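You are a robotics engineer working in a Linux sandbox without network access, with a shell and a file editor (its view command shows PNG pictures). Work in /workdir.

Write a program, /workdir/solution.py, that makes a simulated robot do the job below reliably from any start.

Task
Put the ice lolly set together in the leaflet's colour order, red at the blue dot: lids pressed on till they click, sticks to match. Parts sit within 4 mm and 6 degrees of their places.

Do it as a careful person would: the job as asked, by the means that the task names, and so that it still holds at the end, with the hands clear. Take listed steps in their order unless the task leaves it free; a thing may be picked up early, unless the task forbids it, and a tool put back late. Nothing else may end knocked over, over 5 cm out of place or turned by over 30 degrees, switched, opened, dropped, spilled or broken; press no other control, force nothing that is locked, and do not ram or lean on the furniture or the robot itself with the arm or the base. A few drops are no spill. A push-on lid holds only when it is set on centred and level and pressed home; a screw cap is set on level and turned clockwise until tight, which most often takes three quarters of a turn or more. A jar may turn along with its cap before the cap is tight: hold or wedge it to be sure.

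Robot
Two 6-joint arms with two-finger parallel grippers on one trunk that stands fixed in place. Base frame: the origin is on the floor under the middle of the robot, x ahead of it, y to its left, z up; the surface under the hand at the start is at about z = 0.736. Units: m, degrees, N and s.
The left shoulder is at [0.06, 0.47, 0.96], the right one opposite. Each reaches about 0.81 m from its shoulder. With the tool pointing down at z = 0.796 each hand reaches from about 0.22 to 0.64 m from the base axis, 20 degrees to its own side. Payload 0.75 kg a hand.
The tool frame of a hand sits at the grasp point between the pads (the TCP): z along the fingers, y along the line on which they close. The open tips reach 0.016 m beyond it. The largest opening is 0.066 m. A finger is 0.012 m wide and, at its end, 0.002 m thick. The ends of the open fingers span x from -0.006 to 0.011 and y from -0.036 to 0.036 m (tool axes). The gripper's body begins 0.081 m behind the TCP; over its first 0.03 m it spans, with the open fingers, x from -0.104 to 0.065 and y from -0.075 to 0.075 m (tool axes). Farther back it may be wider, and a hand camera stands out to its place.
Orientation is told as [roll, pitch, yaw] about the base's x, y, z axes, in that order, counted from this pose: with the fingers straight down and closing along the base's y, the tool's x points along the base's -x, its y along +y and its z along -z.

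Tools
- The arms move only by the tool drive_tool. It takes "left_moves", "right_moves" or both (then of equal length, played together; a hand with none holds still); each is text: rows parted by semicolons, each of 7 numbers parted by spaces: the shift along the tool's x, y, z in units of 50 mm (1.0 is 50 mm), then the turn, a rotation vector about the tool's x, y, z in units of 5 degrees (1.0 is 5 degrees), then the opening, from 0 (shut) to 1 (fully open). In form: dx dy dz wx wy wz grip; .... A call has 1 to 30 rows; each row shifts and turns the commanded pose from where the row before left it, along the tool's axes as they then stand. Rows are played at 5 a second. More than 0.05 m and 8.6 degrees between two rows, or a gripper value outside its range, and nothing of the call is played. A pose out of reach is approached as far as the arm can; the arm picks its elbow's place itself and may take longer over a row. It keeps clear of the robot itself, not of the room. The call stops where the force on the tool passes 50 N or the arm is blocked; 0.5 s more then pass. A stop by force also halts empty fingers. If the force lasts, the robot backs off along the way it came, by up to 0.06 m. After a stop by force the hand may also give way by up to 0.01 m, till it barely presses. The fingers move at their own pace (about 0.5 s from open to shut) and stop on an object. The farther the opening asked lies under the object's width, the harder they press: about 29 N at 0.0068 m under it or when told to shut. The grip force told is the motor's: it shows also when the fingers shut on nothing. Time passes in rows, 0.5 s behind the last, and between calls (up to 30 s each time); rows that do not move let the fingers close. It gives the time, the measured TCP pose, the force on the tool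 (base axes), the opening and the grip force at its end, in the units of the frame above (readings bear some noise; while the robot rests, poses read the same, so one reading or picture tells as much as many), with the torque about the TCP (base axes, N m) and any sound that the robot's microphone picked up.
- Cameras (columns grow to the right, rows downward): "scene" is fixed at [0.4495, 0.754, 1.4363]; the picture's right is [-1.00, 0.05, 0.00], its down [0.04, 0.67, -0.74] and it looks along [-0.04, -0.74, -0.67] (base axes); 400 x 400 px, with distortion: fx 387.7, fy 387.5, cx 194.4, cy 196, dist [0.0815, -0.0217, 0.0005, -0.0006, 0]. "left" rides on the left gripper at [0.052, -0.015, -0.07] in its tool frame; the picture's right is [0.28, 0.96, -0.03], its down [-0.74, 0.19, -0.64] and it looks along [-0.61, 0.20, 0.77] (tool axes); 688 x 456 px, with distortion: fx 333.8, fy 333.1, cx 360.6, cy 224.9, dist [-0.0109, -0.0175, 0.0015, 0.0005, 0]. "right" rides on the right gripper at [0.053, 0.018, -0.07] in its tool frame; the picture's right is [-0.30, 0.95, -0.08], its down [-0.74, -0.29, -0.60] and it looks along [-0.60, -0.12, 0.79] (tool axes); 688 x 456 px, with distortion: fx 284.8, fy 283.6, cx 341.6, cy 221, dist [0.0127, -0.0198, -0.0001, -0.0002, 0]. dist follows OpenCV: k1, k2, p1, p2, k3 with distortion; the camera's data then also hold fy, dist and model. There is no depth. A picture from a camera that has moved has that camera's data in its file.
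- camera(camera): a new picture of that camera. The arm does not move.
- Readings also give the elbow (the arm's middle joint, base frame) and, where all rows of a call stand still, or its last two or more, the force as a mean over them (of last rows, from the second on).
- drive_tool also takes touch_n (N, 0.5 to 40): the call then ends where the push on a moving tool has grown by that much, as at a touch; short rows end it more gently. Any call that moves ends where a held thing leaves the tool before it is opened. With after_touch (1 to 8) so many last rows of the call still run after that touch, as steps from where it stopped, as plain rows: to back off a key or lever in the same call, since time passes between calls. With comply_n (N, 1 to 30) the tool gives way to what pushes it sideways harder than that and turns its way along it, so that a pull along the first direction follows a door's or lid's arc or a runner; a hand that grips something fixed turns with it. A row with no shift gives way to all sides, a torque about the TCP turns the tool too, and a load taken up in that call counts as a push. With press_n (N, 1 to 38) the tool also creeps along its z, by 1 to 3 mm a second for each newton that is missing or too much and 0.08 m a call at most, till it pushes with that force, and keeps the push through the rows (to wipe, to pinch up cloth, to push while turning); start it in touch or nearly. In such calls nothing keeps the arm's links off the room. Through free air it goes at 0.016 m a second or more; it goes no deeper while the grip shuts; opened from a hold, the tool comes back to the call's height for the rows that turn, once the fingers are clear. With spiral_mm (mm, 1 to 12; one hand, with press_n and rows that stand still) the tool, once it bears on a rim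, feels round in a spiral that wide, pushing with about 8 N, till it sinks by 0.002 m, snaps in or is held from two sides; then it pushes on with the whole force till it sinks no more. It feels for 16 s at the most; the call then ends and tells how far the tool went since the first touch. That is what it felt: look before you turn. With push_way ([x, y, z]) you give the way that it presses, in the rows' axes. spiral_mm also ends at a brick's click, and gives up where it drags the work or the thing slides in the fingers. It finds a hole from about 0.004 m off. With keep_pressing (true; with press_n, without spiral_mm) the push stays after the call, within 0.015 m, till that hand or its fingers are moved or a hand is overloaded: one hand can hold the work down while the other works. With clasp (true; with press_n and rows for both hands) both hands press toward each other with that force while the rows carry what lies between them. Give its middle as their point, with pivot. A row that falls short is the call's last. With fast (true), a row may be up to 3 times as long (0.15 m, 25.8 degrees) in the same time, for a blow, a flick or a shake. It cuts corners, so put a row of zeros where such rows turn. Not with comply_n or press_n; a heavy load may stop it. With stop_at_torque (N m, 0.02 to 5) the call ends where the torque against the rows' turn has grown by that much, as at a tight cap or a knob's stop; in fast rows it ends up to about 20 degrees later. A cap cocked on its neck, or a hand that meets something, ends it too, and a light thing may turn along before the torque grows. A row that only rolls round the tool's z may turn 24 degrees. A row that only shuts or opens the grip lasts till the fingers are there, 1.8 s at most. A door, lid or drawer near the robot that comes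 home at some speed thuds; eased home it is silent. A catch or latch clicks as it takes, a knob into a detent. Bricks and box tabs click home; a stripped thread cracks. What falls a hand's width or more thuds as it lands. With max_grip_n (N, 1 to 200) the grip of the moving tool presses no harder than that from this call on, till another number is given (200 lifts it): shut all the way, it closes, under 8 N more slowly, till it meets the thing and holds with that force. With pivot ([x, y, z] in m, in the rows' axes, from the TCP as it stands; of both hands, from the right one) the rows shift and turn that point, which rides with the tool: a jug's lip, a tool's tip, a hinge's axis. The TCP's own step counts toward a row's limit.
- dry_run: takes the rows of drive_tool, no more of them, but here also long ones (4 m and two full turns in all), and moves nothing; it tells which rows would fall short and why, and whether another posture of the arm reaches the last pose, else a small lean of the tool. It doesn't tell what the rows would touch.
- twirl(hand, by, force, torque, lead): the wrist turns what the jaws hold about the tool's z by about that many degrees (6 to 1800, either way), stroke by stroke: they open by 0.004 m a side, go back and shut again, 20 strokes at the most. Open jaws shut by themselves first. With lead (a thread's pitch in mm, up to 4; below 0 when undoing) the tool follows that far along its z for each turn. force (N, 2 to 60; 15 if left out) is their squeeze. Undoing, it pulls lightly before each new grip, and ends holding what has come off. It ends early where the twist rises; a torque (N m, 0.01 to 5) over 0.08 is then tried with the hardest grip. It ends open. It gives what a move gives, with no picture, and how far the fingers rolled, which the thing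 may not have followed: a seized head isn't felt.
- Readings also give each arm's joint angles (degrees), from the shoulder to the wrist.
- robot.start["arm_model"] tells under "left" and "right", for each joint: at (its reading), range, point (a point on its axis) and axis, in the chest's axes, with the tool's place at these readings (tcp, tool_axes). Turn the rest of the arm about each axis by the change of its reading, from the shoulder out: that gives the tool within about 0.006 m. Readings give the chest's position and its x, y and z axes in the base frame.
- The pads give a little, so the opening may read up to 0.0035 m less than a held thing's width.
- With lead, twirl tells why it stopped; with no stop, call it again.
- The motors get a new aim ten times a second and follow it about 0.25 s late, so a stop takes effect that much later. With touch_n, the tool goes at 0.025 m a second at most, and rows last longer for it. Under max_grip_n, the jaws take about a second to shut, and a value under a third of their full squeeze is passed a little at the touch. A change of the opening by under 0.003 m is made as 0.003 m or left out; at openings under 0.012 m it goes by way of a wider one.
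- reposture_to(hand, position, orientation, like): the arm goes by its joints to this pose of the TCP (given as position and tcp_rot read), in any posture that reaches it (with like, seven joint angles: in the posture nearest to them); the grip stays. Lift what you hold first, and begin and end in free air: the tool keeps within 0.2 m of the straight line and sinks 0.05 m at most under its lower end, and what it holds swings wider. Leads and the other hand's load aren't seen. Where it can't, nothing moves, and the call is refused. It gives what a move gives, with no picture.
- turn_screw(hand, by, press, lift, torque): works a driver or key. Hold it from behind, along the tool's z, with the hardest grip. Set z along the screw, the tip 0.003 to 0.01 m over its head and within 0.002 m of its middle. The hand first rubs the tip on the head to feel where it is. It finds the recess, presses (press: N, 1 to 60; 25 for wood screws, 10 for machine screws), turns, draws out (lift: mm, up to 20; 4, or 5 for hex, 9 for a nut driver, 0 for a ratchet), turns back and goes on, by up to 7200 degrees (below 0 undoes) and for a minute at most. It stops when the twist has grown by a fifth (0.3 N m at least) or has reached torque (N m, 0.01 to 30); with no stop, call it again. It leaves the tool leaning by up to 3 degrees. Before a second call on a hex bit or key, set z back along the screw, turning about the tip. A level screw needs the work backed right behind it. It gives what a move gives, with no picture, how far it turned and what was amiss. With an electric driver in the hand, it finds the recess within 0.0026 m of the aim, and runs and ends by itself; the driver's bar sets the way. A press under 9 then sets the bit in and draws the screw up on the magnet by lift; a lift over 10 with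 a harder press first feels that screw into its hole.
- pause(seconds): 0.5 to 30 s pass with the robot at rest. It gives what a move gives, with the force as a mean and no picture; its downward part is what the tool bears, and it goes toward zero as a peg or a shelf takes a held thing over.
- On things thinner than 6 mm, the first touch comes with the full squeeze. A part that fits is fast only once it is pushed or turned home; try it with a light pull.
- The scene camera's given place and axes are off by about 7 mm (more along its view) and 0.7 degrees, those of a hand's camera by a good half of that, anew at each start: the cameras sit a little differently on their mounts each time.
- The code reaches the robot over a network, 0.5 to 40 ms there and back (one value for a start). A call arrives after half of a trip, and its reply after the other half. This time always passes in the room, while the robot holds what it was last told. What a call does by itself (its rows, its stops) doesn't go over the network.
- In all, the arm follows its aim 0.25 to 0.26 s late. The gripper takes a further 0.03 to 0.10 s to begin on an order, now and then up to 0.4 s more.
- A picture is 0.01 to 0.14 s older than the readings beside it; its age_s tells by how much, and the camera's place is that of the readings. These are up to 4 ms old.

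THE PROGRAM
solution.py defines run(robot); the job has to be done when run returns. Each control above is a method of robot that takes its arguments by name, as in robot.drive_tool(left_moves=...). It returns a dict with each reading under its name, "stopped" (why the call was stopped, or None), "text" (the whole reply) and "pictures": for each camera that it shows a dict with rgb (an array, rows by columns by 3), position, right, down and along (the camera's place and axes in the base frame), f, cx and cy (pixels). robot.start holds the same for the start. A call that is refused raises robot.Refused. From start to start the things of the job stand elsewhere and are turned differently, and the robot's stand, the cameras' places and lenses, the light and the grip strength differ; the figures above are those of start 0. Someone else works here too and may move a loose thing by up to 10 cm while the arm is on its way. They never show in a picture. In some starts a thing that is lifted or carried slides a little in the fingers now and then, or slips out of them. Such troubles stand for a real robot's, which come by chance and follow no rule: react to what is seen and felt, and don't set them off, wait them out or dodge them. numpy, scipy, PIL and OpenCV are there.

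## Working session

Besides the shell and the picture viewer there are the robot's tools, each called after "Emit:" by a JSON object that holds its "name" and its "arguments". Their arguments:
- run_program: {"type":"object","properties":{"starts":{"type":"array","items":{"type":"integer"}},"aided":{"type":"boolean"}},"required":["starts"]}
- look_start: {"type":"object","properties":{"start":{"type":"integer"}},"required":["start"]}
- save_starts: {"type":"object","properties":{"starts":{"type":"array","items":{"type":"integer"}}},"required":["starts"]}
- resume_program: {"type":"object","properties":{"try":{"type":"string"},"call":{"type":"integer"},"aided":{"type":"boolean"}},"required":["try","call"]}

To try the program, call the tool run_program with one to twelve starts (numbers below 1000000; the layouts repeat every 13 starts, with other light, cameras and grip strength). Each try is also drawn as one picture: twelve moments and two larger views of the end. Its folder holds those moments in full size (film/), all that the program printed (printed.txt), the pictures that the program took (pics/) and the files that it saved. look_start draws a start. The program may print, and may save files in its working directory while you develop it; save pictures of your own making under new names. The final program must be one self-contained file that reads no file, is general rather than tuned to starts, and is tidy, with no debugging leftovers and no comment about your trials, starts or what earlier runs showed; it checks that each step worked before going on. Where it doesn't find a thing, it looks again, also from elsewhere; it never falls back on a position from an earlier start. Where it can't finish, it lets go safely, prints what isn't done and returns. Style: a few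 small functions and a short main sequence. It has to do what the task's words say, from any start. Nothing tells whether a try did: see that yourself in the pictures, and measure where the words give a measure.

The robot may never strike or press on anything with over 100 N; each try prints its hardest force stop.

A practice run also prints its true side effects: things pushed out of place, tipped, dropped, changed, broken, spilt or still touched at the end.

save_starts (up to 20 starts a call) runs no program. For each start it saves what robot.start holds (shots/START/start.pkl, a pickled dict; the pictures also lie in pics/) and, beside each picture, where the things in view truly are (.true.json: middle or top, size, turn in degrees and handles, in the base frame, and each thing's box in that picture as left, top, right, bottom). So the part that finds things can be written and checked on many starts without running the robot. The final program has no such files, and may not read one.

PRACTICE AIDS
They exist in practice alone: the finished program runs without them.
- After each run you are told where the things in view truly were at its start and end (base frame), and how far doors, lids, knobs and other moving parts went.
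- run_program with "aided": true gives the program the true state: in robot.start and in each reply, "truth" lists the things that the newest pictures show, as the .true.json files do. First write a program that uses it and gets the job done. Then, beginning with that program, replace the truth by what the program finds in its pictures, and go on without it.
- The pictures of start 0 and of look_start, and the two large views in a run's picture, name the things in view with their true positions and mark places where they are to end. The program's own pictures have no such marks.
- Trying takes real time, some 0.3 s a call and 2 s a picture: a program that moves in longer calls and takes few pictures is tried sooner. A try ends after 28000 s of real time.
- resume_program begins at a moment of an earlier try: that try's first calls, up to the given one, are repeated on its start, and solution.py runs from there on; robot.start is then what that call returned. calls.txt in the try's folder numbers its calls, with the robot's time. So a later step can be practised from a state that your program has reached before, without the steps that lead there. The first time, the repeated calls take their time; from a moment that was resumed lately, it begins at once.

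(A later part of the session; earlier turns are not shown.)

```bash
cd /workdir && ls && wc -l src/*.py
```

```text
an1.py
an10.py
an11.py
an12.py
an13.py
an14.py
an15.py
an2.py
an3.py
an4.py
an5.py
an6.py
an7.py
an8.py
an9.py
body.py
build.py
ck.py
e1.py
explib.py
fake.py
final.py
geo.py
kin.py
lg.sh
lint.py
main.py
mont.py
off.py
ov.py
pics
runs
shots
solution.py
src
start0
sub.py
t1.py
t10.py
t11.py
t12.py
t13.py
t14.py
t15.py
t16.py
t2.py
t3.py
t4.py
t5.py
t6.py
t7.py
t8.py
t9.py
tmp
truth.py
vis.py
      2 src/ckpt.py
     62 src/dev.py
     15 src/exp_noise.py
     19 src/exp_press.py
      9 src/exp_survey.py
     14 src/go.py
    170 src/p1_geom.py
    211 src/p2_vision.py
    205 src/p3_arm.py
    144 src/p4_scene.py
    158 src/p5_paths.py
    154 src/p6_find.py
    108 src/p7_plan.py
    207 src/p8_handle.py
    170 src/p9_job.py
   1648 total
```

```bash
cd /workdir && cat src/p1_geom.py src/p2_vision.py
```

```text
"""Assemble the ice lolly set: moulds into the stand, lids onto the moulds, sticks through the lids.

The hand cameras fit edge models to the things. One Kalman filter holds the things' poses and the
errors of both arms. Grasps, views and paths are searched against these models.
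"""
import contextlib
import functools
import itertools
import math
import re
from collections import namedtuple

import cv2
import numpy as np
from numpy.linalg import inv, norm
from scipy.ndimage import binary_fill_holes
from scipy.spatial.transform import Rotation

MM, DEG = 1e-3, math.pi / 180
RNG = np.random.default_rng(0)


# ---------------------------------------------------------------- poses

def twist(v):
    """Pose from a shift and a rotation vector."""
    pose = np.eye(4)
    pose[:3, :3], pose[:3, 3] = cv2.Rodrigues(np.array(v[3:], float))[0], v[:3]
    return pose


def untwist(pose):
    return np.r_[pose[:3, 3], Rotation.from_matrix(pose[:3, :3]).as_rotvec()]


def shift(x=0, y=0, z=0):
    return np.array([[1, 0, 0, x], [0, 1, 0, y], [0, 0, 1, z], [0, 0, 0, 1.0]])


def turn(x=0, y=0, z=0):
    return twist((0, 0, 0, x, y, z))


def carry(pose, points):
    return points @ pose[:3, :3].T + pose[:3, 3]


def rigid(pose):
    """The pose without the scale that the set's frames carry."""
    return pose / np.r_[norm(pose[:3, :3], axis=0), 1]


def unscaled(pose):
    """A scaled pose in a camera's frame as the rigid one that gives the same picture."""
    return np.vstack([pose[:3] / norm(pose[:3, 0]), pose[3]])


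def spread(*values):
    """Standard deviations of a pose: three in mm, then three in degrees."""
    return np.array(values) * np.repeat([MM, DEG], 3)


# ---------------------------------------------------------------- shapes

def ring(length, width, z, radius=0, at=(0, 0)):
    """Corners of a level rectangle, from mm to m."""
    corners = []
    for quarter, signs in enumerate([(1, 1), (-1, 1), (-1, -1), (1, -1)]):
        centre = np.add(at, np.multiply(signs, (length / 2 - radius, width / 2 - radius)))
        for angle in (np.linspace(0, 90, 4 if radius else 1) + 90 * quarter) * DEG:
            corners.append([*(centre + radius * np.array([math.cos(angle), math.sin(angle)])), z])
    return np.array(corners) * MM


def block(length, width, bottom, top, radius=0, at=(0, 0)):
    return ring(length, width, bottom, radius, at), ring(length, width, top, radius, at)


class Shape:
    """Convex solids, each spanned by two rings, less convex holes; sampled along its edges."""

    def __init__(self, solids, holes=(), step=2.0):
        pieces = [*solids, *holes]
        faces = 2 + max(len(low) for low, _ in pieces)
        planes, lines = [], []
        for low, high in pieces:
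            cap = np.cross(low[1] - low[0], low[2] - low[1])
            normals = np.vstack([np.cross(np.roll(low, -1, 0) - low, high - low), cap, cap])
            points = np.vstack([low, low[0], high[0]])
            outward = np.sign(((points - (low + high).mean(0) / 2) * normals).sum(1))
            normals *= (outward / norm(normals, axis=1))[:, None]
            planes.append(np.resize(np.c_[normals, (normals * points).sum(1)], (faces, 4)))
            lines += [*zip(low, np.roll(low, -1, 0)), *zip(high, np.roll(high, -1, 0)), *zip(low, high)]
        self.normals, self.offsets = np.array(planes)[..., :3], np.array(planes)[..., 3]
        self.solids, self.corners = len(solids), np.vstack([np.vstack(solid) for solid in solids])
        self.low, self.high = self.corners.min(0), self.corners.max(0)
        self.centre, self.radius = (self.low + self.high) / 2, norm(self.high - self.low) / 2
        starts, ends = np.swapaxes(lines, 0, 1)
        lengths = norm(ends - starts, axis=1)
        counts = np.round(lengths / (step * MM)).astype(int)
        self.edge = np.repeat(np.arange(len(lines)), counts)
        along = np.concatenate([(np.arange(count) + 0.5) / max(count, 1) for count in counts])
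        self.points = starts[self.edge] + (ends - starts)[self.edge] * along[:, None]
        self.tangents = ((ends - starts) / lengths[:, None])[self.edge]

    def cast(self, pose, rays):
        """Depth and surface normal at which rays from the origin first meet the shape at pose."""
        back = inv(pose)
        slope = self.normals @ (back[:3, :3] @ rays.T) + 1e-12
        reach = (self.offsets - self.normals @ back[:3, 3])[..., None] / slope
        ahead, behind = np.where(slope < 0, reach, -np.inf), np.where(slope > 0, reach, np.inf)
        enter, leave = ahead.max(1), behind.min(1)
        solid = np.arange(len(enter))[:, None] < self.solids
        depth = np.where(solid, enter, leave)
        inside = (depth[:, None] + 1e-7 > enter) & (depth[:, None] + 1e-7 < leave)
        real = inside[:, :self.solids].any(1) & ~inside[:, self.solids:].any(1) & (enter < leave) & (depth > 0)
        piece, ray = np.where(real, depth, np.inf).argmin(0), np.arange(len(rays))
        face = np.where(solid, ahead.argmax(1), behind.argmin(1))[piece, ray]
        normals = self.normals[piece, face] * np.where(solid[piece], 1, -1)
        return np.where(real[piece, ray], depth[piece, ray], np.inf), normals @ rigid(pose)[:3, :3].T

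    def distance(self, points, limit):
        """How near the points come to the solids, up to limit."""
        points = points[((points > self.low - limit) & (points < self.high + limit)).all(1)]
        heights = self.normals[:self.solids] @ points.T - self.offsets[:self.solids, :, None]
        return heights.max(1).min(initial=limit)


def clearance(bodies, obstacles, limit):
    """Smallest gap, up to limit, between two lists of (shape, pose)."""
    for (shape, pose), (other, other_pose) in itertools.product(bodies, obstacles):
        between = inv(pose) @ other_pose
        if norm(carry(between, other.centre) - shape.centre) < shape.radius + 1.1 * other.radius + limit:
            limit = shape.distance(carry(between, other.points), limit)
            limit = other.distance(carry(inv(between), shape.points), limit)
    return limit


def stick_face(y):
    half = [(10.9, 66), (11.65, 97), (10.7, 102.8), (8.15, 105.7), (4.1, 107.6)]
    return np.array([(x, y, z) for x, z in half + [(-x, z) for x, z in half[::-1]]]) * MM


@functools.lru_cache
def hand_shape(opening, camera_y):
    """Fingers, rail, bracket, camera and wrist in the tool frame; the arguments are in whole mm."""
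    sections = [(13, 2.5, 16), (50, 24, -41), (62, 28, -66), (56, 40, -82)]
    solids = [block(52, 148, -106, -81, at=(4, 0)), block(86, 48, -140, -85, at=(-63, 0)),
              block(44, 30, -104, -75, at=(42, camera_y)), block(60, 72, -230, -104)]
    for side in (1, -1):
        rings = [ring(wide, thick, z, at=(2, side * (opening + thick) / 2)) for wide, thick, z in sections]
        solids += zip(rings[1:], rings)
    return Shape(solids, step=6)


WINDOWS = [(k - 1.5) * 69.95 for k in range(4)]
SLOTS = [(k - 1.5) * 50 for k in range(4)]
SHAPES = {
    'stand': Shape([block(292, 80, 3.9, 4), block(291.6, 50.1, 44.6, 50.1)]
                   + [block(6, 50.1, 4, 44.6, at=(x, 0)) for x in (-142.8, 142.8)],
                   [block(45.2, 25.2, 44.5, 50.101, at=(x, 0)) for x in WINDOWS], step=4),
    'holder': Shape([block(200, 60, 1, 8), block(200, 28, 8, 38)], step=4),
    'mould': Shape([(ring(42, 22, 0, 3), ring(46, 26, 85, 3.8))], [(ring(36, 16, 3), ring(40, 20, 85.001))]),
    'lid': Shape([block(54, 34, 6, 17), block(38.5, 18.6, 0, 6.1)],
                 [block(48.2, 28, 10.1, 17.001), block(12.7, 4.45, -0.001, 10.101)], step=1.5),
    'stick': Shape([block(11.8, 3.2, 0, 66.1), (stick_face(-3.75), stick_face(3.75))], step=1.5),
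}
FOREARM = Shape([block(70, 70, -30, 300)], step=20)
TRUNK = Shape([block(400, 1100, 0, 860, at=(-30, 0))], step=40)
TABLE = Shape([block(3000, 3000, -300, 0)], step=3000)


# ---------------------------------------------------------------- pictures

CHANNELS = {'red': (1, -0.5, -0.5), 'yellow': (0.5, 0.5, -1), 'green': (-0.5, 1, -0.5), 'blue': (-0.7, -0.3, 1),
            'wood': (0.9, 0.1, -1)}
HUES = {'red': (0, 18, 0.45), 'yellow': (50, 13, 0.35), 'green': (122, 35, 0.4), 'blue': (215, 25, 0.45),
        'wood': (31, 11, 0.3)}
COLOURS = ('red', 'yellow', 'green', 'blue')
Edges = namedtuple('Edges', 'pixels normals motion lines sizes sort worth')
CREASE, RIM, FAINT = range(3)
Fit = namedtuple('Fit', 'move information quality count')


def camera_pose(picture):
    pose = shift(*picture['position'])
    pose[:3, :3] = Rotation.from_matrix(np.array([picture['right'], picture['down'], picture['along']]).T).as_matrix()
    return pose


def sample(image, pixels):
    pixels = pixels.astype(np.float32)
    return cv2.remap(image, pixels[..., 0], pixels[..., 1], cv2.INTER_LINEAR, borderMode=cv2.BORDER_REPLICATE)


class View:
    """A white-balanced picture with its lens, the camera's pose and how both arms stood."""

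    def __init__(self, picture, arm):
        self.arm, self.pose, self.read = arm, arm.camera(), arm.read
        self.hand, self.other_arm = arm.hand(), arm.other.bodies(load=False)
        self.focal = np.array([picture['f'], picture.get('fy', picture['f'])])
        self.middle = np.array([picture['cx'], picture['cy']])
        self.lens = picture.get('dist', np.zeros(5))
        rgb = picture['rgb'].astype(np.float32)
        patches = cv2.resize(rgb, None, fx=0.2, fy=0.2, interpolation=cv2.INTER_AREA).reshape(-1, 3)
        grey = patches[(patches.min(1) > 0.6 * patches.max(1)) & (patches.min(1) > 20) & (patches.max(1) < 250)]
        self.rgb = rgb * np.float32(grey.mean() / grey.mean(0)) if len(grey) else rgb
        self.size = np.array(rgb.shape[1::-1])
        self.masks = {}

    def project(self, points):
        """Pixels of points in the camera's frame, and which of them lie in the picture."""
        x, y = np.moveaxis(points[..., :2] / np.maximum(points[..., 2:], 1e-3), -1, 0)
        (k1, k2, p1, p2, k3), r = self.lens, np.minimum(x * x + y * y, 3)
        gain = 1 + r * (k1 + r * (k2 + r * k3))
        bent = np.stack([x * gain + 2 * p1 * x * y + p2 * (r + 2 * x * x),
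                         y * gain + 2 * p2 * x * y + p1 * (r + 2 * y * y)], -1)
        pixels = bent * self.focal + self.middle
        return pixels, (points[..., 2] > 0.02) & (pixels > 4).all(-1) & (pixels < self.size - 5).all(-1)

    def open_sky(self):
        """One where the camera's own hand is not in the way, else zero."""
        pixels = np.moveaxis(np.mgrid[4:self.size[1]:8, 4:self.size[0]:8][::-1], 0, -1)
        rays = np.c_[(pixels.reshape(-1, 2) - self.middle) / self.focal, np.ones(pixels[..., 0].size)]
        free = np.isinf(self.hand.cast(inv(self.arm.mount()), rays)[0]).reshape(pixels.shape[:2])
        return cv2.resize(free.astype(np.float32), tuple(self.size))

    def lookup(self, image, points, pose=None):
        """An image's values at a grid of points of the room, and how well each is in sight, from 0 to 1."""
        rays = carry(inv(self.pose if pose is None else pose), points)
        pixels, inside = self.project(rays)
        nearness = np.minimum(1, 0.38 / norm(rays, axis=2)) ** 3
        return sample(image, pixels), inside * nearness * sample(self.open_sky, pixels)

    def sight(self, points, pose=None):
        return self.lookup(self.open_sky, points[None], pose)[1][0]

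    def channels(self, colour):
        """An image with one channel for a thing's creases and one that is bright within its outline."""
        if colour == 'white':
            return cv2.merge([functools.reduce(cv2.min, cv2.split(self.rgb))] * 2)
        return cv2.transform(self.rgb, np.float32([(0.5, 0.5, 0.5), CHANNELS[colour]]))

    def mask(self, colour):
        """One where the picture has the colour, else zero. White counts as far as it outshines what is round it."""
        if colour not in self.masks:
            hue, saturation, value = cv2.split(cv2.cvtColor(cv2.GaussianBlur(self.rgb, (0, 0), 0.7), cv2.COLOR_RGB2HSV))
            if colour == 'white':
                mask = (saturation < 0.3) * np.clip(value / (cv2.blur(value, (81, 81)) + 5) - 0.6, 0, 1)
            else:
                middle, width, least = HUES[colour]
                mask = (abs((hue - middle + 180) % 360 - 180) < width) & (saturation > least) & (value > 35)
            self.masks[colour] = mask.astype(np.float32)
        return self.masks[colour]


def first_hit(bodies, rays):
    """Depth at which each ray from the origin meets any of the bodies."""
    depth = np.full(len(rays), np.inf)
    for shape, pose in bodies:
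        near = norm(np.cross(rays, carry(pose, shape.centre)), axis=1) < 1.1 * shape.radius * norm(rays, axis=1)
        if near.any():
            depth[near] = np.minimum(depth[near], shape.cast(pose, rays[near])[0])
    return depth


def outline(view, part, pose, alike, others):
    """The edges that a part at pose (camera frame) must show; normals point to the darker side."""
    shape = part.shape
    points = carry(pose, shape.points)
    across, far = np.cross(points, shape.tangents @ rigid(pose)[:3, :3].T), norm(points, axis=1)
    index = np.flatnonzero(view.project(points)[1] & (norm(across, axis=1) > 0.25 * far))
    points, across, slack = points[index], across[index], 1.5 * MM / far[index]
    across *= (far[index] / norm(across, axis=1) / view.focal[0])[:, None]
    (one, one_normal), (two, two_normal) = (shape.cast(pose, points + k * across) for k in (0.05, -0.05))
    rim = np.isinf(one) != np.isinf(two)
    light = [np.where(np.isinf(depth), -9, normal @ view.pose[2, :3] - 0.1 * (depth > other + slack))
             for depth, normal, other in ((one, one_normal, two), (two, two_normal, one))]
    across *= np.where(light[0] > light[1], -1, 1)[:, None]
    turning = ((one_normal - two_normal) * across).sum(1) * (light[1] - light[0])
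    ridge, cliff = ((one_normal * two_normal).sum(1) < 0.5) & (turning > 0), (one > two + 2 * slack) | (two > one + 2 * slack)
    broad = np.isfinite(shape.cast(pose, points - 1.2 * across)[0] + shape.cast(pose, points + 1.2 * across)[0])
    top = np.maximum(*light) > 0.5
    keep = rim | ((ridge | cliff) & top & broad & (abs(np.minimum(one, two) - 1) < slack) & (part.kind != 'stick'))
    worth = np.where(top & cliff if part.kind == 'mould' else rim, 1, 0.4)
    index, points, across, rim, worth, slack = (values[keep] for values in (index, points, across, rim, worth, slack))
    keep = np.minimum(*(first_hit(alike + others, points + k * across) for k in (2, -2))) > 1 - 2 * slack
    sort = np.where(rim, np.where(np.isfinite(first_hit(alike, points + 2 * across)), FAINT, RIM), CREASE)
    index, points, across, sort, worth = (values[keep] for values in (index, points, across, sort, worth))
    pixels = view.project(points)[0]
    normals = view.project(points + across)[0] - pixels
    normals /= norm(normals, axis=1, keepdims=True)
    sizes = view.focal[0] / points[:, 2]
    pull = np.dstack([np.tile(np.eye(2), (len(index), 1, 1)), -points[:, :2] / points[:, 2:]]) @ pose[:3, :3]
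    motion = np.dstack([pull, np.cross(shape.points[index, None], pull)]) * sizes[:, None, None]
    return Edges(pixels, normals, motion, shape.edge[index], sizes, sort, np.where(sort == FAINT, 0.25, worth))


def contrasts(image, edges, reach):
    """Contrast across each edge sample, every half pixel within reach, relative to a clear edge."""
    offsets = np.arange(-reach - 1.5, reach + 1.6, 0.5)
    lines = edges.pixels[:, None] + offsets[:, None] * edges.normals[:, None]
    along = (edges.normals[:, ::-1] * (1, -1))[:, None]
    profile = sum(sample(image, lines + k * along) for k in (-1.2, 0, 1.2)) / 3
    falls = cv2.filter2D(profile, -1, np.float32([[1, 2, 2, 0, -2, -2, -1]]) / 5)[:, 3:-3]
    fall = np.choose(edges.sort[:, None], [falls[..., 0], falls[..., 1], 0.7 * norm(falls, axis=2)])
    return fall / max(7.0, 0.2 * np.percentile(fall.max(1), 80))


def edge_distances(image, bins):
    """For each of so many directions: how far every pixel lies from an edge that darkens that way."""
    soft = cv2.GaussianBlur(image, (0, 0), 0.7)
    dx, dy = cv2.Sobel(soft, -1, 1, 0), cv2.Sobel(soft, -1, 0, 1)
    floor = max(22.0, 0.2 * np.percentile(np.hypot(dx, dy), 99))
    rows, columns = np.nonzero(cv2.Canny(np.int16(dx), np.int16(dy), 0.8 * floor, floor, L2gradient=True))
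    angles, maps = np.arctan2(-dy[rows, columns], -dx[rows, columns]), np.ones((bins, *image.shape), np.uint8)
    for k, blank in enumerate(maps):
        blank[rows, columns] = np.cos(angles - 2 * math.pi * k / bins) < 0.88
    return np.array([cv2.distanceTransform(blank, cv2.DIST_L2, 3) for blank in maps]).clip(0, 100)


def coarse_move(image, edges, move, covariance):
    """The move within the covariance that lays most samples on edges, by a narrowing random search."""
    some, root = RNG.permutation(np.flatnonzero(edges.sort != FAINT))[:100], np.linalg.cholesky(covariance)
    motion, pixels = edges.motion[some] @ root, edges.pixels[some]
    reach = min(3 * norm(motion, axis=2).max() + 5, 100)
    low, high = np.int32(np.maximum(pixels.min(0) - reach, 0)), np.int32(pixels.max(0) + reach)
    maps = np.vstack([edge_distances(channel, 12) for channel in cv2.split(image[low[1]:high[1], low[0]:high[0]])])
    bins = np.rint(np.arctan2(*edges.normals[some].T[::-1]) * 6 / math.pi).astype(int) % 12 + 12 * edges.sort[some]
    pixels = pixels - low - edges.motion[some] @ move
    mean, cloud, weights = np.linalg.solve(root, move), np.eye(6), edges.worth[some]
    for count in (2000, 1000) + (500,) * 8:
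        scatter = np.linalg.cholesky(cloud)
        blur = max(1, 0.3 * norm(motion @ scatter, axis=(1, 2)).mean())
        trials = np.vstack([mean, mean + RNG.standard_normal((count, 6)) @ scatter.T])
        at = np.rint(pixels + np.tensordot(trials, motion, (1, 2))).astype(int).clip(0, np.array(maps.shape[:0:-1]) - 1)
        hits = 1 / (1 + (maps[bins, at[..., 1], at[..., 0]] / blur) ** 2) @ weights / weights.sum()
        best = trials[np.argsort(0.003 * (trials ** 2).sum(1) - hits)[:25]]
        mean, cloud = best[0], np.cov(best.T) + 0.05 * cloud
        if blur == 1:
            break
    return root @ mean


def fine_fit(image, edges, move, covariance, reach):
    """Robust least squares on the nearest edges. Blur may fatten the thing; each line has a small error of its own."""
    fall = contrasts(image, edges, reach + 1)
    offsets = np.arange(-reach - 0.5, reach + 0.6, 0.5)
    peak = (fall[:, 1:-1] >= fall[:, :-2]) & (fall[:, 1:-1] > fall[:, 2:])
    score = peak * np.sqrt(np.maximum(fall[:, 1:-1], 0)) * np.exp(-(offsets / reach) ** 2)
    rows, at = np.arange(len(fall)), score.argmax(1)
    before, top, after = (fall[rows, at + k] for k in range(3))
    found = offsets[at] + 0.25 * (before - after) / np.minimum(before - 2 * top + after, -1e-6)
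    trust = peak[rows, at] * np.clip(1.5 * top - 0.5, 0, 1)
    noise = 0.3 ** 2 + np.bincount(edges.lines)[edges.lines] * (0.15 ** 2 + (0.07 * MM * edges.sizes) ** 2)
    slopes = np.c_[np.einsum('ij,ijk->ik', edges.normals, edges.motion), np.ones(len(rows))]
    wanted = found + slopes[:, :6] @ move
    prior = np.pad(inv(covariance), (0, 1)) + np.diag([0] * 6 + [0.4 ** -2])
    move, tolerance = np.r_[move, 0], 0.7 + 0.15 * MM * edges.sizes
    for width in (reach, reach / 2, 1, 1, 1):
        weights = trust / noise / (1 + ((wanted - slopes @ move) / (width * tolerance)) ** 2) ** 2
        information = slopes.T @ (slopes * weights[:, None]) + prior
        move = np.linalg.solve(information, slopes.T @ (weights * wanted))
    quality = np.average(trust * (abs(wanted - slopes @ move) < 1.2 * tolerance), weights=edges.worth)
    return Fit(move[:6], inv(inv(information)[:6, :6]), quality, len(rows))


def match(view, part, pose, covariance, bodies):
    """Fit the part's edges near pose (camera frame). None where too little of it is in view."""
    image, fit, move = view.channels(part.colour), None, np.zeros(6)
    for reach in (0, 3, 2):
        edges = outline(view, part, pose @ twist(move), *bodies)
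        if edges.worth[edges.sort != FAINT].sum() < 22:
            return None
        if reach:
            fit = fine_fit(image, edges, move, covariance, reach)
        move = fit.move if reach else coarse_move(image, edges, move, covariance)
    tint = sample(view.mask(part.colour), (edges.pixels - edges.normals)[None]).mean()
    return fit._replace(quality=fit.quality * min(1, 3 * tint))
```

```bash
cd /workdir && cat src/p3_arm.py src/p4_scene.py
```

```text
# ---------------------------------------------------------------- arms

UPPER_ARM, FOREARM_LENGTH, HAND_LENGTH, FULL_OPENING = (0.05955, 0, 0.3), 0.3, 0.1997, 0.066
LOWEST = np.array([-100, -70, 27, -172, 14, -172]) * DEG
HIGHEST = np.array([100, 67.5, 150, 172, 122, 172]) * DEG
MARGIN = np.array([5, 2.2, 6, 4, 6, 4]) * DEG
PARKED = np.array([0, -5, 90, 0, 90, 0]) * DEG
FRICTION = np.array([0.08, 0.8, 0.45, 0.12, 0.25, 0.2]) * DEG
STIFFNESS = np.array([120, 265, 265, 35, 140, 35])
PLAY = np.array([0.12, 0.15, 0.15, 0.15, 0.25, 0.15]) * DEG


class Trouble(Exception):
    """A step did not work."""


class Belief:
    """A Kalman filter over small errors. Each owner reads its own slot of x."""

    def __init__(self):
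        self.x, self.covariance = np.zeros(0), np.zeros((0, 0))

    def add(self, deviations):
        grow = (0, len(deviations))
        slot = slice(len(self.x), len(self.x) + grow[1])
        self.x, self.covariance = np.pad(self.x, grow), np.pad(self.covariance, grow)
        self.loosen(slot, deviations)
        return slot

    def state(self):
        return self.x.copy(), self.covariance.copy()

    def restore(self, state):
        self.x, self.covariance = (array.copy() for array in state)

    def loosen(self, slot, deviations):
        self.covariance[slot, slot] += np.diag(np.square(deviations))

    def forget(self, slot, deviations, keep=0.0):
        self.x[slot] *= keep
        self.covariance[slot] *= keep
        self.covariance[:, slot] *= keep
        self.loosen(slot, np.multiply(deviations, math.sqrt(1 - keep ** 2)))

    def slopes(self, function, slots):
        """How the pose that the function gives changes with each error in the slots."""
        back, slopes = inv(function()), np.zeros((6, len(self.x)))
        for k in {k for slot in slots for k in range(slot.start, slot.stop)}:
            self.x[k] += 1e-6
            change = back @ function()
            self.x[k] -= 1e-6
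            slopes[:, k] = np.r_[change[:3, 3], change[2, 1], change[0, 2], change[1, 0]] / 1e-6
        return slopes

    def update(self, slopes, covariance, fit):
        gain = self.covariance @ slopes.T @ inv(covariance)
        self.x += gain @ fit.move
        self.covariance -= gain @ (covariance - inv(fit.information)) @ gain.T
        self.covariance = (self.covariance + self.covariance.T) / 2


class Arm:
    """One arm. Joint angles are true ones, except `read` (from the motors) and `aim` (sent to them)."""

    def __init__(self, scene, side):
        self.scene, self.side, self.belief, self.other = scene, side, scene.belief, None
        self.shoulder = np.array([0.06, 0.47 if side == 'left' else -0.47, 0.96])
        self.offsets = self.belief.add(np.array([1.2, 0.7, 0.7, 2.5, 1.2, 3]) * DEG)
        self.play = self.belief.add(PLAY)
        self.mount_error = self.belief.add(spread(2.5, 2.5, 2.5, 0.45, 0.45, 0.45))
        self.slots = [self.offsets, self.play, self.mount_error, scene.slot]
        self.reply, self.first_picture = scene.robot.start, scene.robot.start['pictures'][side]
        self.nominal_mount = inv(self.reading()) @ camera_pose(self.first_picture)
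        self.aim = self.read = self.solve(self.reading(), np.inf)
        self.opening, self.sag, self.clicks = FULL_OPENING, np.zeros(6), 0

    def elbow(self, q):
        return shift(*self.shoulder) @ turn(z=q[0]) @ turn(y=q[1]) @ shift(*UPPER_ARM) @ turn(y=q[2])

    def tool(self, q=None):
        q = self.joints() if q is None else q
        return self.elbow(q) @ shift(z=FOREARM_LENGTH) @ turn(z=q[3]) @ turn(y=q[4]) @ turn(z=q[5]) @ shift(z=HAND_LENGTH)

    def solve(self, pose, slack=0.0):
        """Joint angles for a tool pose; None if they pass the limits by more than so many margins."""
        x, y, z = pose[:3, 3] - HAND_LENGTH * pose[:3, 2] - self.shoulder
        upper, span = math.hypot(*UPPER_ARM), math.hypot(x, y, z)
        if slack < np.inf and not 0.1 < span < upper + FOREARM_LENGTH:
            return None
        near, far = (math.acos(min(1, (a * a + span * span - b * b) / (2 * a * span)))
                     for a, b in ((upper, FOREARM_LENGTH), (FOREARM_LENGTH, upper)))
        waist, pitch = math.atan2(y, x), math.atan2(math.hypot(x, y), z)
        shoulder = pitch - near - math.atan2(UPPER_ARM[0], UPPER_ARM[2])
        wrist = turn(y=-pitch - far) @ turn(z=-waist) @ pose
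        q = np.array([waist, shoulder, pitch + far - shoulder, math.atan2(wrist[1, 2], wrist[0, 2]),
                      math.atan2(math.hypot(*wrist[2, :2]), wrist[2, 2]), math.atan2(wrist[2, 1], -wrist[2, 0])])
        read = q - self.belief.x[self.offsets]
        return q if (np.maximum(LOWEST - read, read - HIGHEST) < slack * MARGIN).all() else None

    def reach(self, pose):
        if (q := self.solve(pose, 1)) is None:
            raise Trouble(f'the {self.side} arm cannot reach there')
        return q

    def slopes(self, point):
        """How a point of the tool frame moves with each joint."""
        q = self.joints()
        return np.array([carry(self.tool(q + step) - self.tool(q), point) for step in np.eye(6) * 1e-6]).T / 1e-6

    def get(self, name):
        return self.reply[f'{self.side}_{name}']

    def reading(self):
        roll, pitch, yaw = np.array(self.get('tcp_rot')) * DEG
        return shift(*self.get('position')) @ turn(z=yaw) @ turn(y=pitch) @ turn(x=roll) @ turn(y=math.pi)

    def note(self, read):
        """Take new readings. The play in the joints changes as they move."""
        travel = abs(read - self.read).max()
        self.belief.forget(self.play, PLAY, math.exp(-travel / (20 * DEG) - min(travel / (3 * DEG), 0.05)))
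        self.read = read

    @contextlib.contextmanager
    def as_at(self, read):
        """Think of the arm as it stood when an earlier picture was taken."""
        now = self.read
        self.note(read)
        yield
        self.note(now)

    def joints(self):
        return self.read + self.belief.x[self.offsets] + self.belief.x[self.play]

    def mount(self):
        return self.nominal_mount @ twist(self.belief.x[self.mount_error])

    def camera(self):
        return self.tool() @ self.mount()

    def pose(self):
        """The frame of what the hand holds."""
        return self.tool() @ self.scene.scaling()

    def hand(self, opening=None):
        return hand_shape(round((opening or self.get('width')) / MM), round(self.nominal_mount[1, 3] / MM))

    def load(self):
        return next((part for part in self.scene.parts if part.parent is self), None)

    def bodies(self, q=None, opening=None, load=True):
        q = self.joints() if q is None else q
        tool, part = self.tool(q), load and self.load()
        held = [(part.shape, tool @ self.scene.scaling() @ part.local())] if part else []
        return [(self.hand(opening), tool), (FOREARM, self.elbow(q))] + held

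    def send(self, aims):
        """Play one row for each aim. Tells whether that went without a stop or a click."""
        for first in range(0, len(aims), 30):
            poses = [self.tool(q) for q in [self.aim, *aims[first:first + 30]]]
            steps = [untwist(inv(a) @ b) / spread(50, 50, 50, 5, 5, 5) for a, b in zip(poses, poses[1:])]
            rows = ';'.join(' '.join(f'{v:.5f}' for v in (*step, self.opening / FULL_OPENING)) for step in steps)
            reply = self.scene.robot.drive_tool(**{f'{self.side}_moves': rows})
            for arm in (self, self.other):
                arm.reply = reply
                arm.note(arm.solve(arm.reading(), np.inf))
            self.aim = aims[first:first + 30][-1].copy()
            if reply['stopped'] or abs(self.aim - self.read).max() > 12 * DEG:
                self.aim = self.read
            if re.search('heard:.*(snap|click)', reply['text']):
                self.clicks += 1
                return False
            if self.aim is self.read:
                return False
        return True

    def follow(self, path, learn=True):
        """Go through joint angles, each moving joint aimed ahead by its friction and its sag."""
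        bias, start = self.joints() - self.read, self.read
        at, aim, aims = start, self.aim, []
        for q in path:
            moving = abs(q - bias - at) > 0.1 * FRICTION + 0.01 * DEG
            aim = np.where(moving, q - bias + self.sag + np.sign(q - bias - at) * FRICTION, aim)
            at = np.where(moving, q - bias, at)
            aims += self.between(aims[-1] if aims else self.aim, aim, 0.04)
        done = self.send(aims)
        if done and learn:
            self.sag = np.clip(self.sag + 0.5 * (at != start) * (at - self.read), -3 * DEG, 3 * DEG)
        return done

    def relax(self, lean=0):
        """Aim each joint at where it stands, so that friction holds it; with lean, just short of moving that way."""
        self.send(self.between(self.aim, self.read + self.sag + np.multiply(lean, FRICTION), 0.04))

    def between(self, start, end, step=0.028):
        """Joint angles from start (left out) to end, at most a step apart at the tool."""
        poses = [self.tool(q) for q in np.linspace(start, end, 5)]
        moves = np.array([untwist(inv(a) @ b) for a, b in zip(poses, poses[1:])])
        length = 4 * max(norm(moves[:, :3], axis=1).max(), 0.3 * norm(moves[:, 3:], axis=1).max())
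        return list(np.linspace(start, end, 2 + int(length / step))[1:])

    def grip(self, opening):
        self.opening = min(opening, FULL_OPENING)
        self.send([self.aim] * 3)


# ---------------------------------------------------------------- the scene

PICTURE_ERROR = spread(0.03, 0.03, 0.03, 0.02, 0.02, 0.02)
SEEN, PLAINLY_SEEN = 0.6, 0.68
CREPT, NUDGED, SLIPPED = spread(0.2, 0.2, 0.2, 0.2, 0.2, 0.2), spread(5, 5, 4, 6, 6, 6), spread(5, 0.5, 5, 2, 7, 2)


class Part:
    """A thing whose pose is parent @ joint @ error @ offset. Without a parent its place is unknown."""

    def __init__(self, scene, kind, colour):
        self.kind, self.colour, self.shape, self.belief = kind, colour, SHAPES[kind], scene.belief
        self.slot = self.belief.add(np.zeros(6))
        self.parent, self.joint, self.offset, self.play = None, np.eye(4), np.eye(4), np.zeros(6)
        self.goal, self.last_seen, self.tries, self.clicked, self.done = None, None, 0, False, False

    def __str__(self):
        return f'{self.colour} {self.kind}'

    def attach(self, parent, joint, offset, play):
        self.parent, self.joint, self.offset, self.play = parent, joint, offset, play
        self.belief.forget(self.slot, play)

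    def doubt(self, nudged):
        """Allow for a creep or a nudge since the last look. A seated part stays within its play."""
        if isinstance(self.parent, Part):
            self.belief.forget(self.slot, self.play, 0 if nudged else 0.98)
        elif nudged:
            self.belief.loosen(self.slot, SLIPPED if isinstance(self.parent, Arm) else np.minimum(NUDGED, 4 * self.play))
        else:
            self.belief.loosen(self.slot, np.minimum(CREPT, 0.2 * self.play))

    def lose(self):
        self.last_seen, self.parent, self.done = self.centre(), None, False

    def local(self):
        return self.joint @ twist(self.belief.x[self.slot]) @ self.offset

    def pose(self):
        return self.parent.pose() @ self.local()

    def centre(self):
        return carry(self.pose(), self.shape.centre)

    @property
    def slots(self):
        return [self.slot] + self.parent.slots

    def chain(self):
        """The parts that this one sits in, from the lowest up, and itself."""
        return (self.parent.chain() if isinstance(self.parent, Part) else []) + [self]

    def root(self):
        return self.chain()[0].parent


class Scene:
    """The table, as the parent of all that stands on it, with the things and the arms."""

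    def __init__(self, robot):
        self.robot, self.belief = robot, Belief()
        self.slot = self.belief.add([0.05, 0.01])
        self.slots = [self.slot]
        self.arms = left, right = Arm(self, 'left'), Arm(self, 'right')
        left.other, right.other = right, left
        self.stand, self.holder = Part(self, 'stand', 'white'), Part(self, 'holder', 'wood')
        self.moulds = [Part(self, 'mould', 'white') for _ in WINDOWS]
        self.lids, self.sticks = ({colour: Part(self, kind, colour) for colour in COLOURS} for kind in ('lid', 'stick'))
        self.parts = [self.stand, self.holder, *self.moulds, *self.lids.values(), *self.sticks.values()]
        self.leaflet, self.order = (Shape([(ring(400, 1000, 0), ring(200, 1000, 300, at=(100, 0)))], step=20), shift(0.81, 0, 0.74)), []
        self.unseen = []

    def scale(self):
        return math.exp(self.belief.x[self.slot][0])

    def scaling(self):
        return np.diag([self.scale()] * 3 + [1])

    def pose(self):
        return shift(z=0.738 + self.belief.x[self.slot][1]) @ self.scaling()

    def placed(self):
        return [part for part in self.parts if part.root()]

    def obstacles(self, *ignored):
        """All that the arms must keep clear of, apart from each other."""
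        things = [(part.shape, part.pose()) for part in self.parts if part.root() is self and part not in ignored]
        return [(TABLE, self.pose()), (TRUNK, np.eye(4)), self.leaflet] + self.unseen + things

    def snap(self, arm):
        return View(self.robot.camera(camera=arm.side)['pictures'][arm.side], arm)

    def around(self, view, part):
        """The bodies near a part in a view's frame: those of its own colour, and the others."""
        back = inv(view.pose)
        alike, others = [], [(view.hand, inv(view.arm.mount()))]
        others += [(shape, back @ pose) for shape, pose in view.other_arm]
        for other in self.placed():
            if other is not part:
                (alike if other.colour == part.colour else others).append((other.shape, back @ other.pose()))
        (alike if part.colour == 'white' else others).append((self.leaflet[0], back @ self.leaflet[1]))
        return alike, others

    def measure(self, view, part, least=SEEN):
        """Fit a part in a view and learn from a good fit. Returns the share of its edges found; None if it is out of sight."""
        with view.arm.as_at(view.read):
            view.pose = view.arm.camera()
            slopes = self.belief.slopes(lambda: unscaled(inv(view.arm.camera()) @ part.pose()), part.slots + view.arm.slots)
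            covariance = slopes @ self.belief.covariance @ slopes.T + np.diag(PICTURE_ERROR ** 2)
            fit = match(view, part, inv(view.pose) @ part.pose(), covariance, self.around(view, part))
            FITS.append((view, part, fit, fit and fit.move @ np.linalg.solve(covariance, fit.move))) #dbg
            if fit is None:
                return None
            quality = fit.quality * (fit.move @ np.linalg.solve(covariance, fit.move) < 40)
            if quality >= least:
                self.belief.update(slopes, covariance, fit)
                view.pose = view.arm.camera()
            return quality

    def track(self, views, part):
        """Follow a part in new views, in which it has either stayed or been nudged.

        Tells whether it was found; None if it would be out of sight.
        """
        before, shares, states = self.belief.state(), [], []
        for nudged, bonus in ((False, 0.07), (True, 0)):
            self.belief.restore(before)
            part.doubt(nudged)
            shares.append(np.array([self.measure(view, part, SEEN - bonus) for view in views], float) + bonus)
            states.append(self.belief.state())
        hidden, shares = np.isnan(shares[0]).all(), np.nan_to_num(shares, nan=0.5)
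        best = np.argmax(shares.mean(1) * (shares.max(1) >= SEEN))
        if best: log('  nudged', part) #dbg
        self.belief.restore(states[best])
        return True if shares[best].max() >= SEEN else None if hidden else False

    def look(self, arms, *parts):
        """Take a picture with each arm and follow the parts and what they sit in."""
        views = [self.snap(arm) for arm in arms]
        seen = {link: self.track(views, link) for part in parts for link in part.chain()}
        report(self) #dbg
        return seen
```

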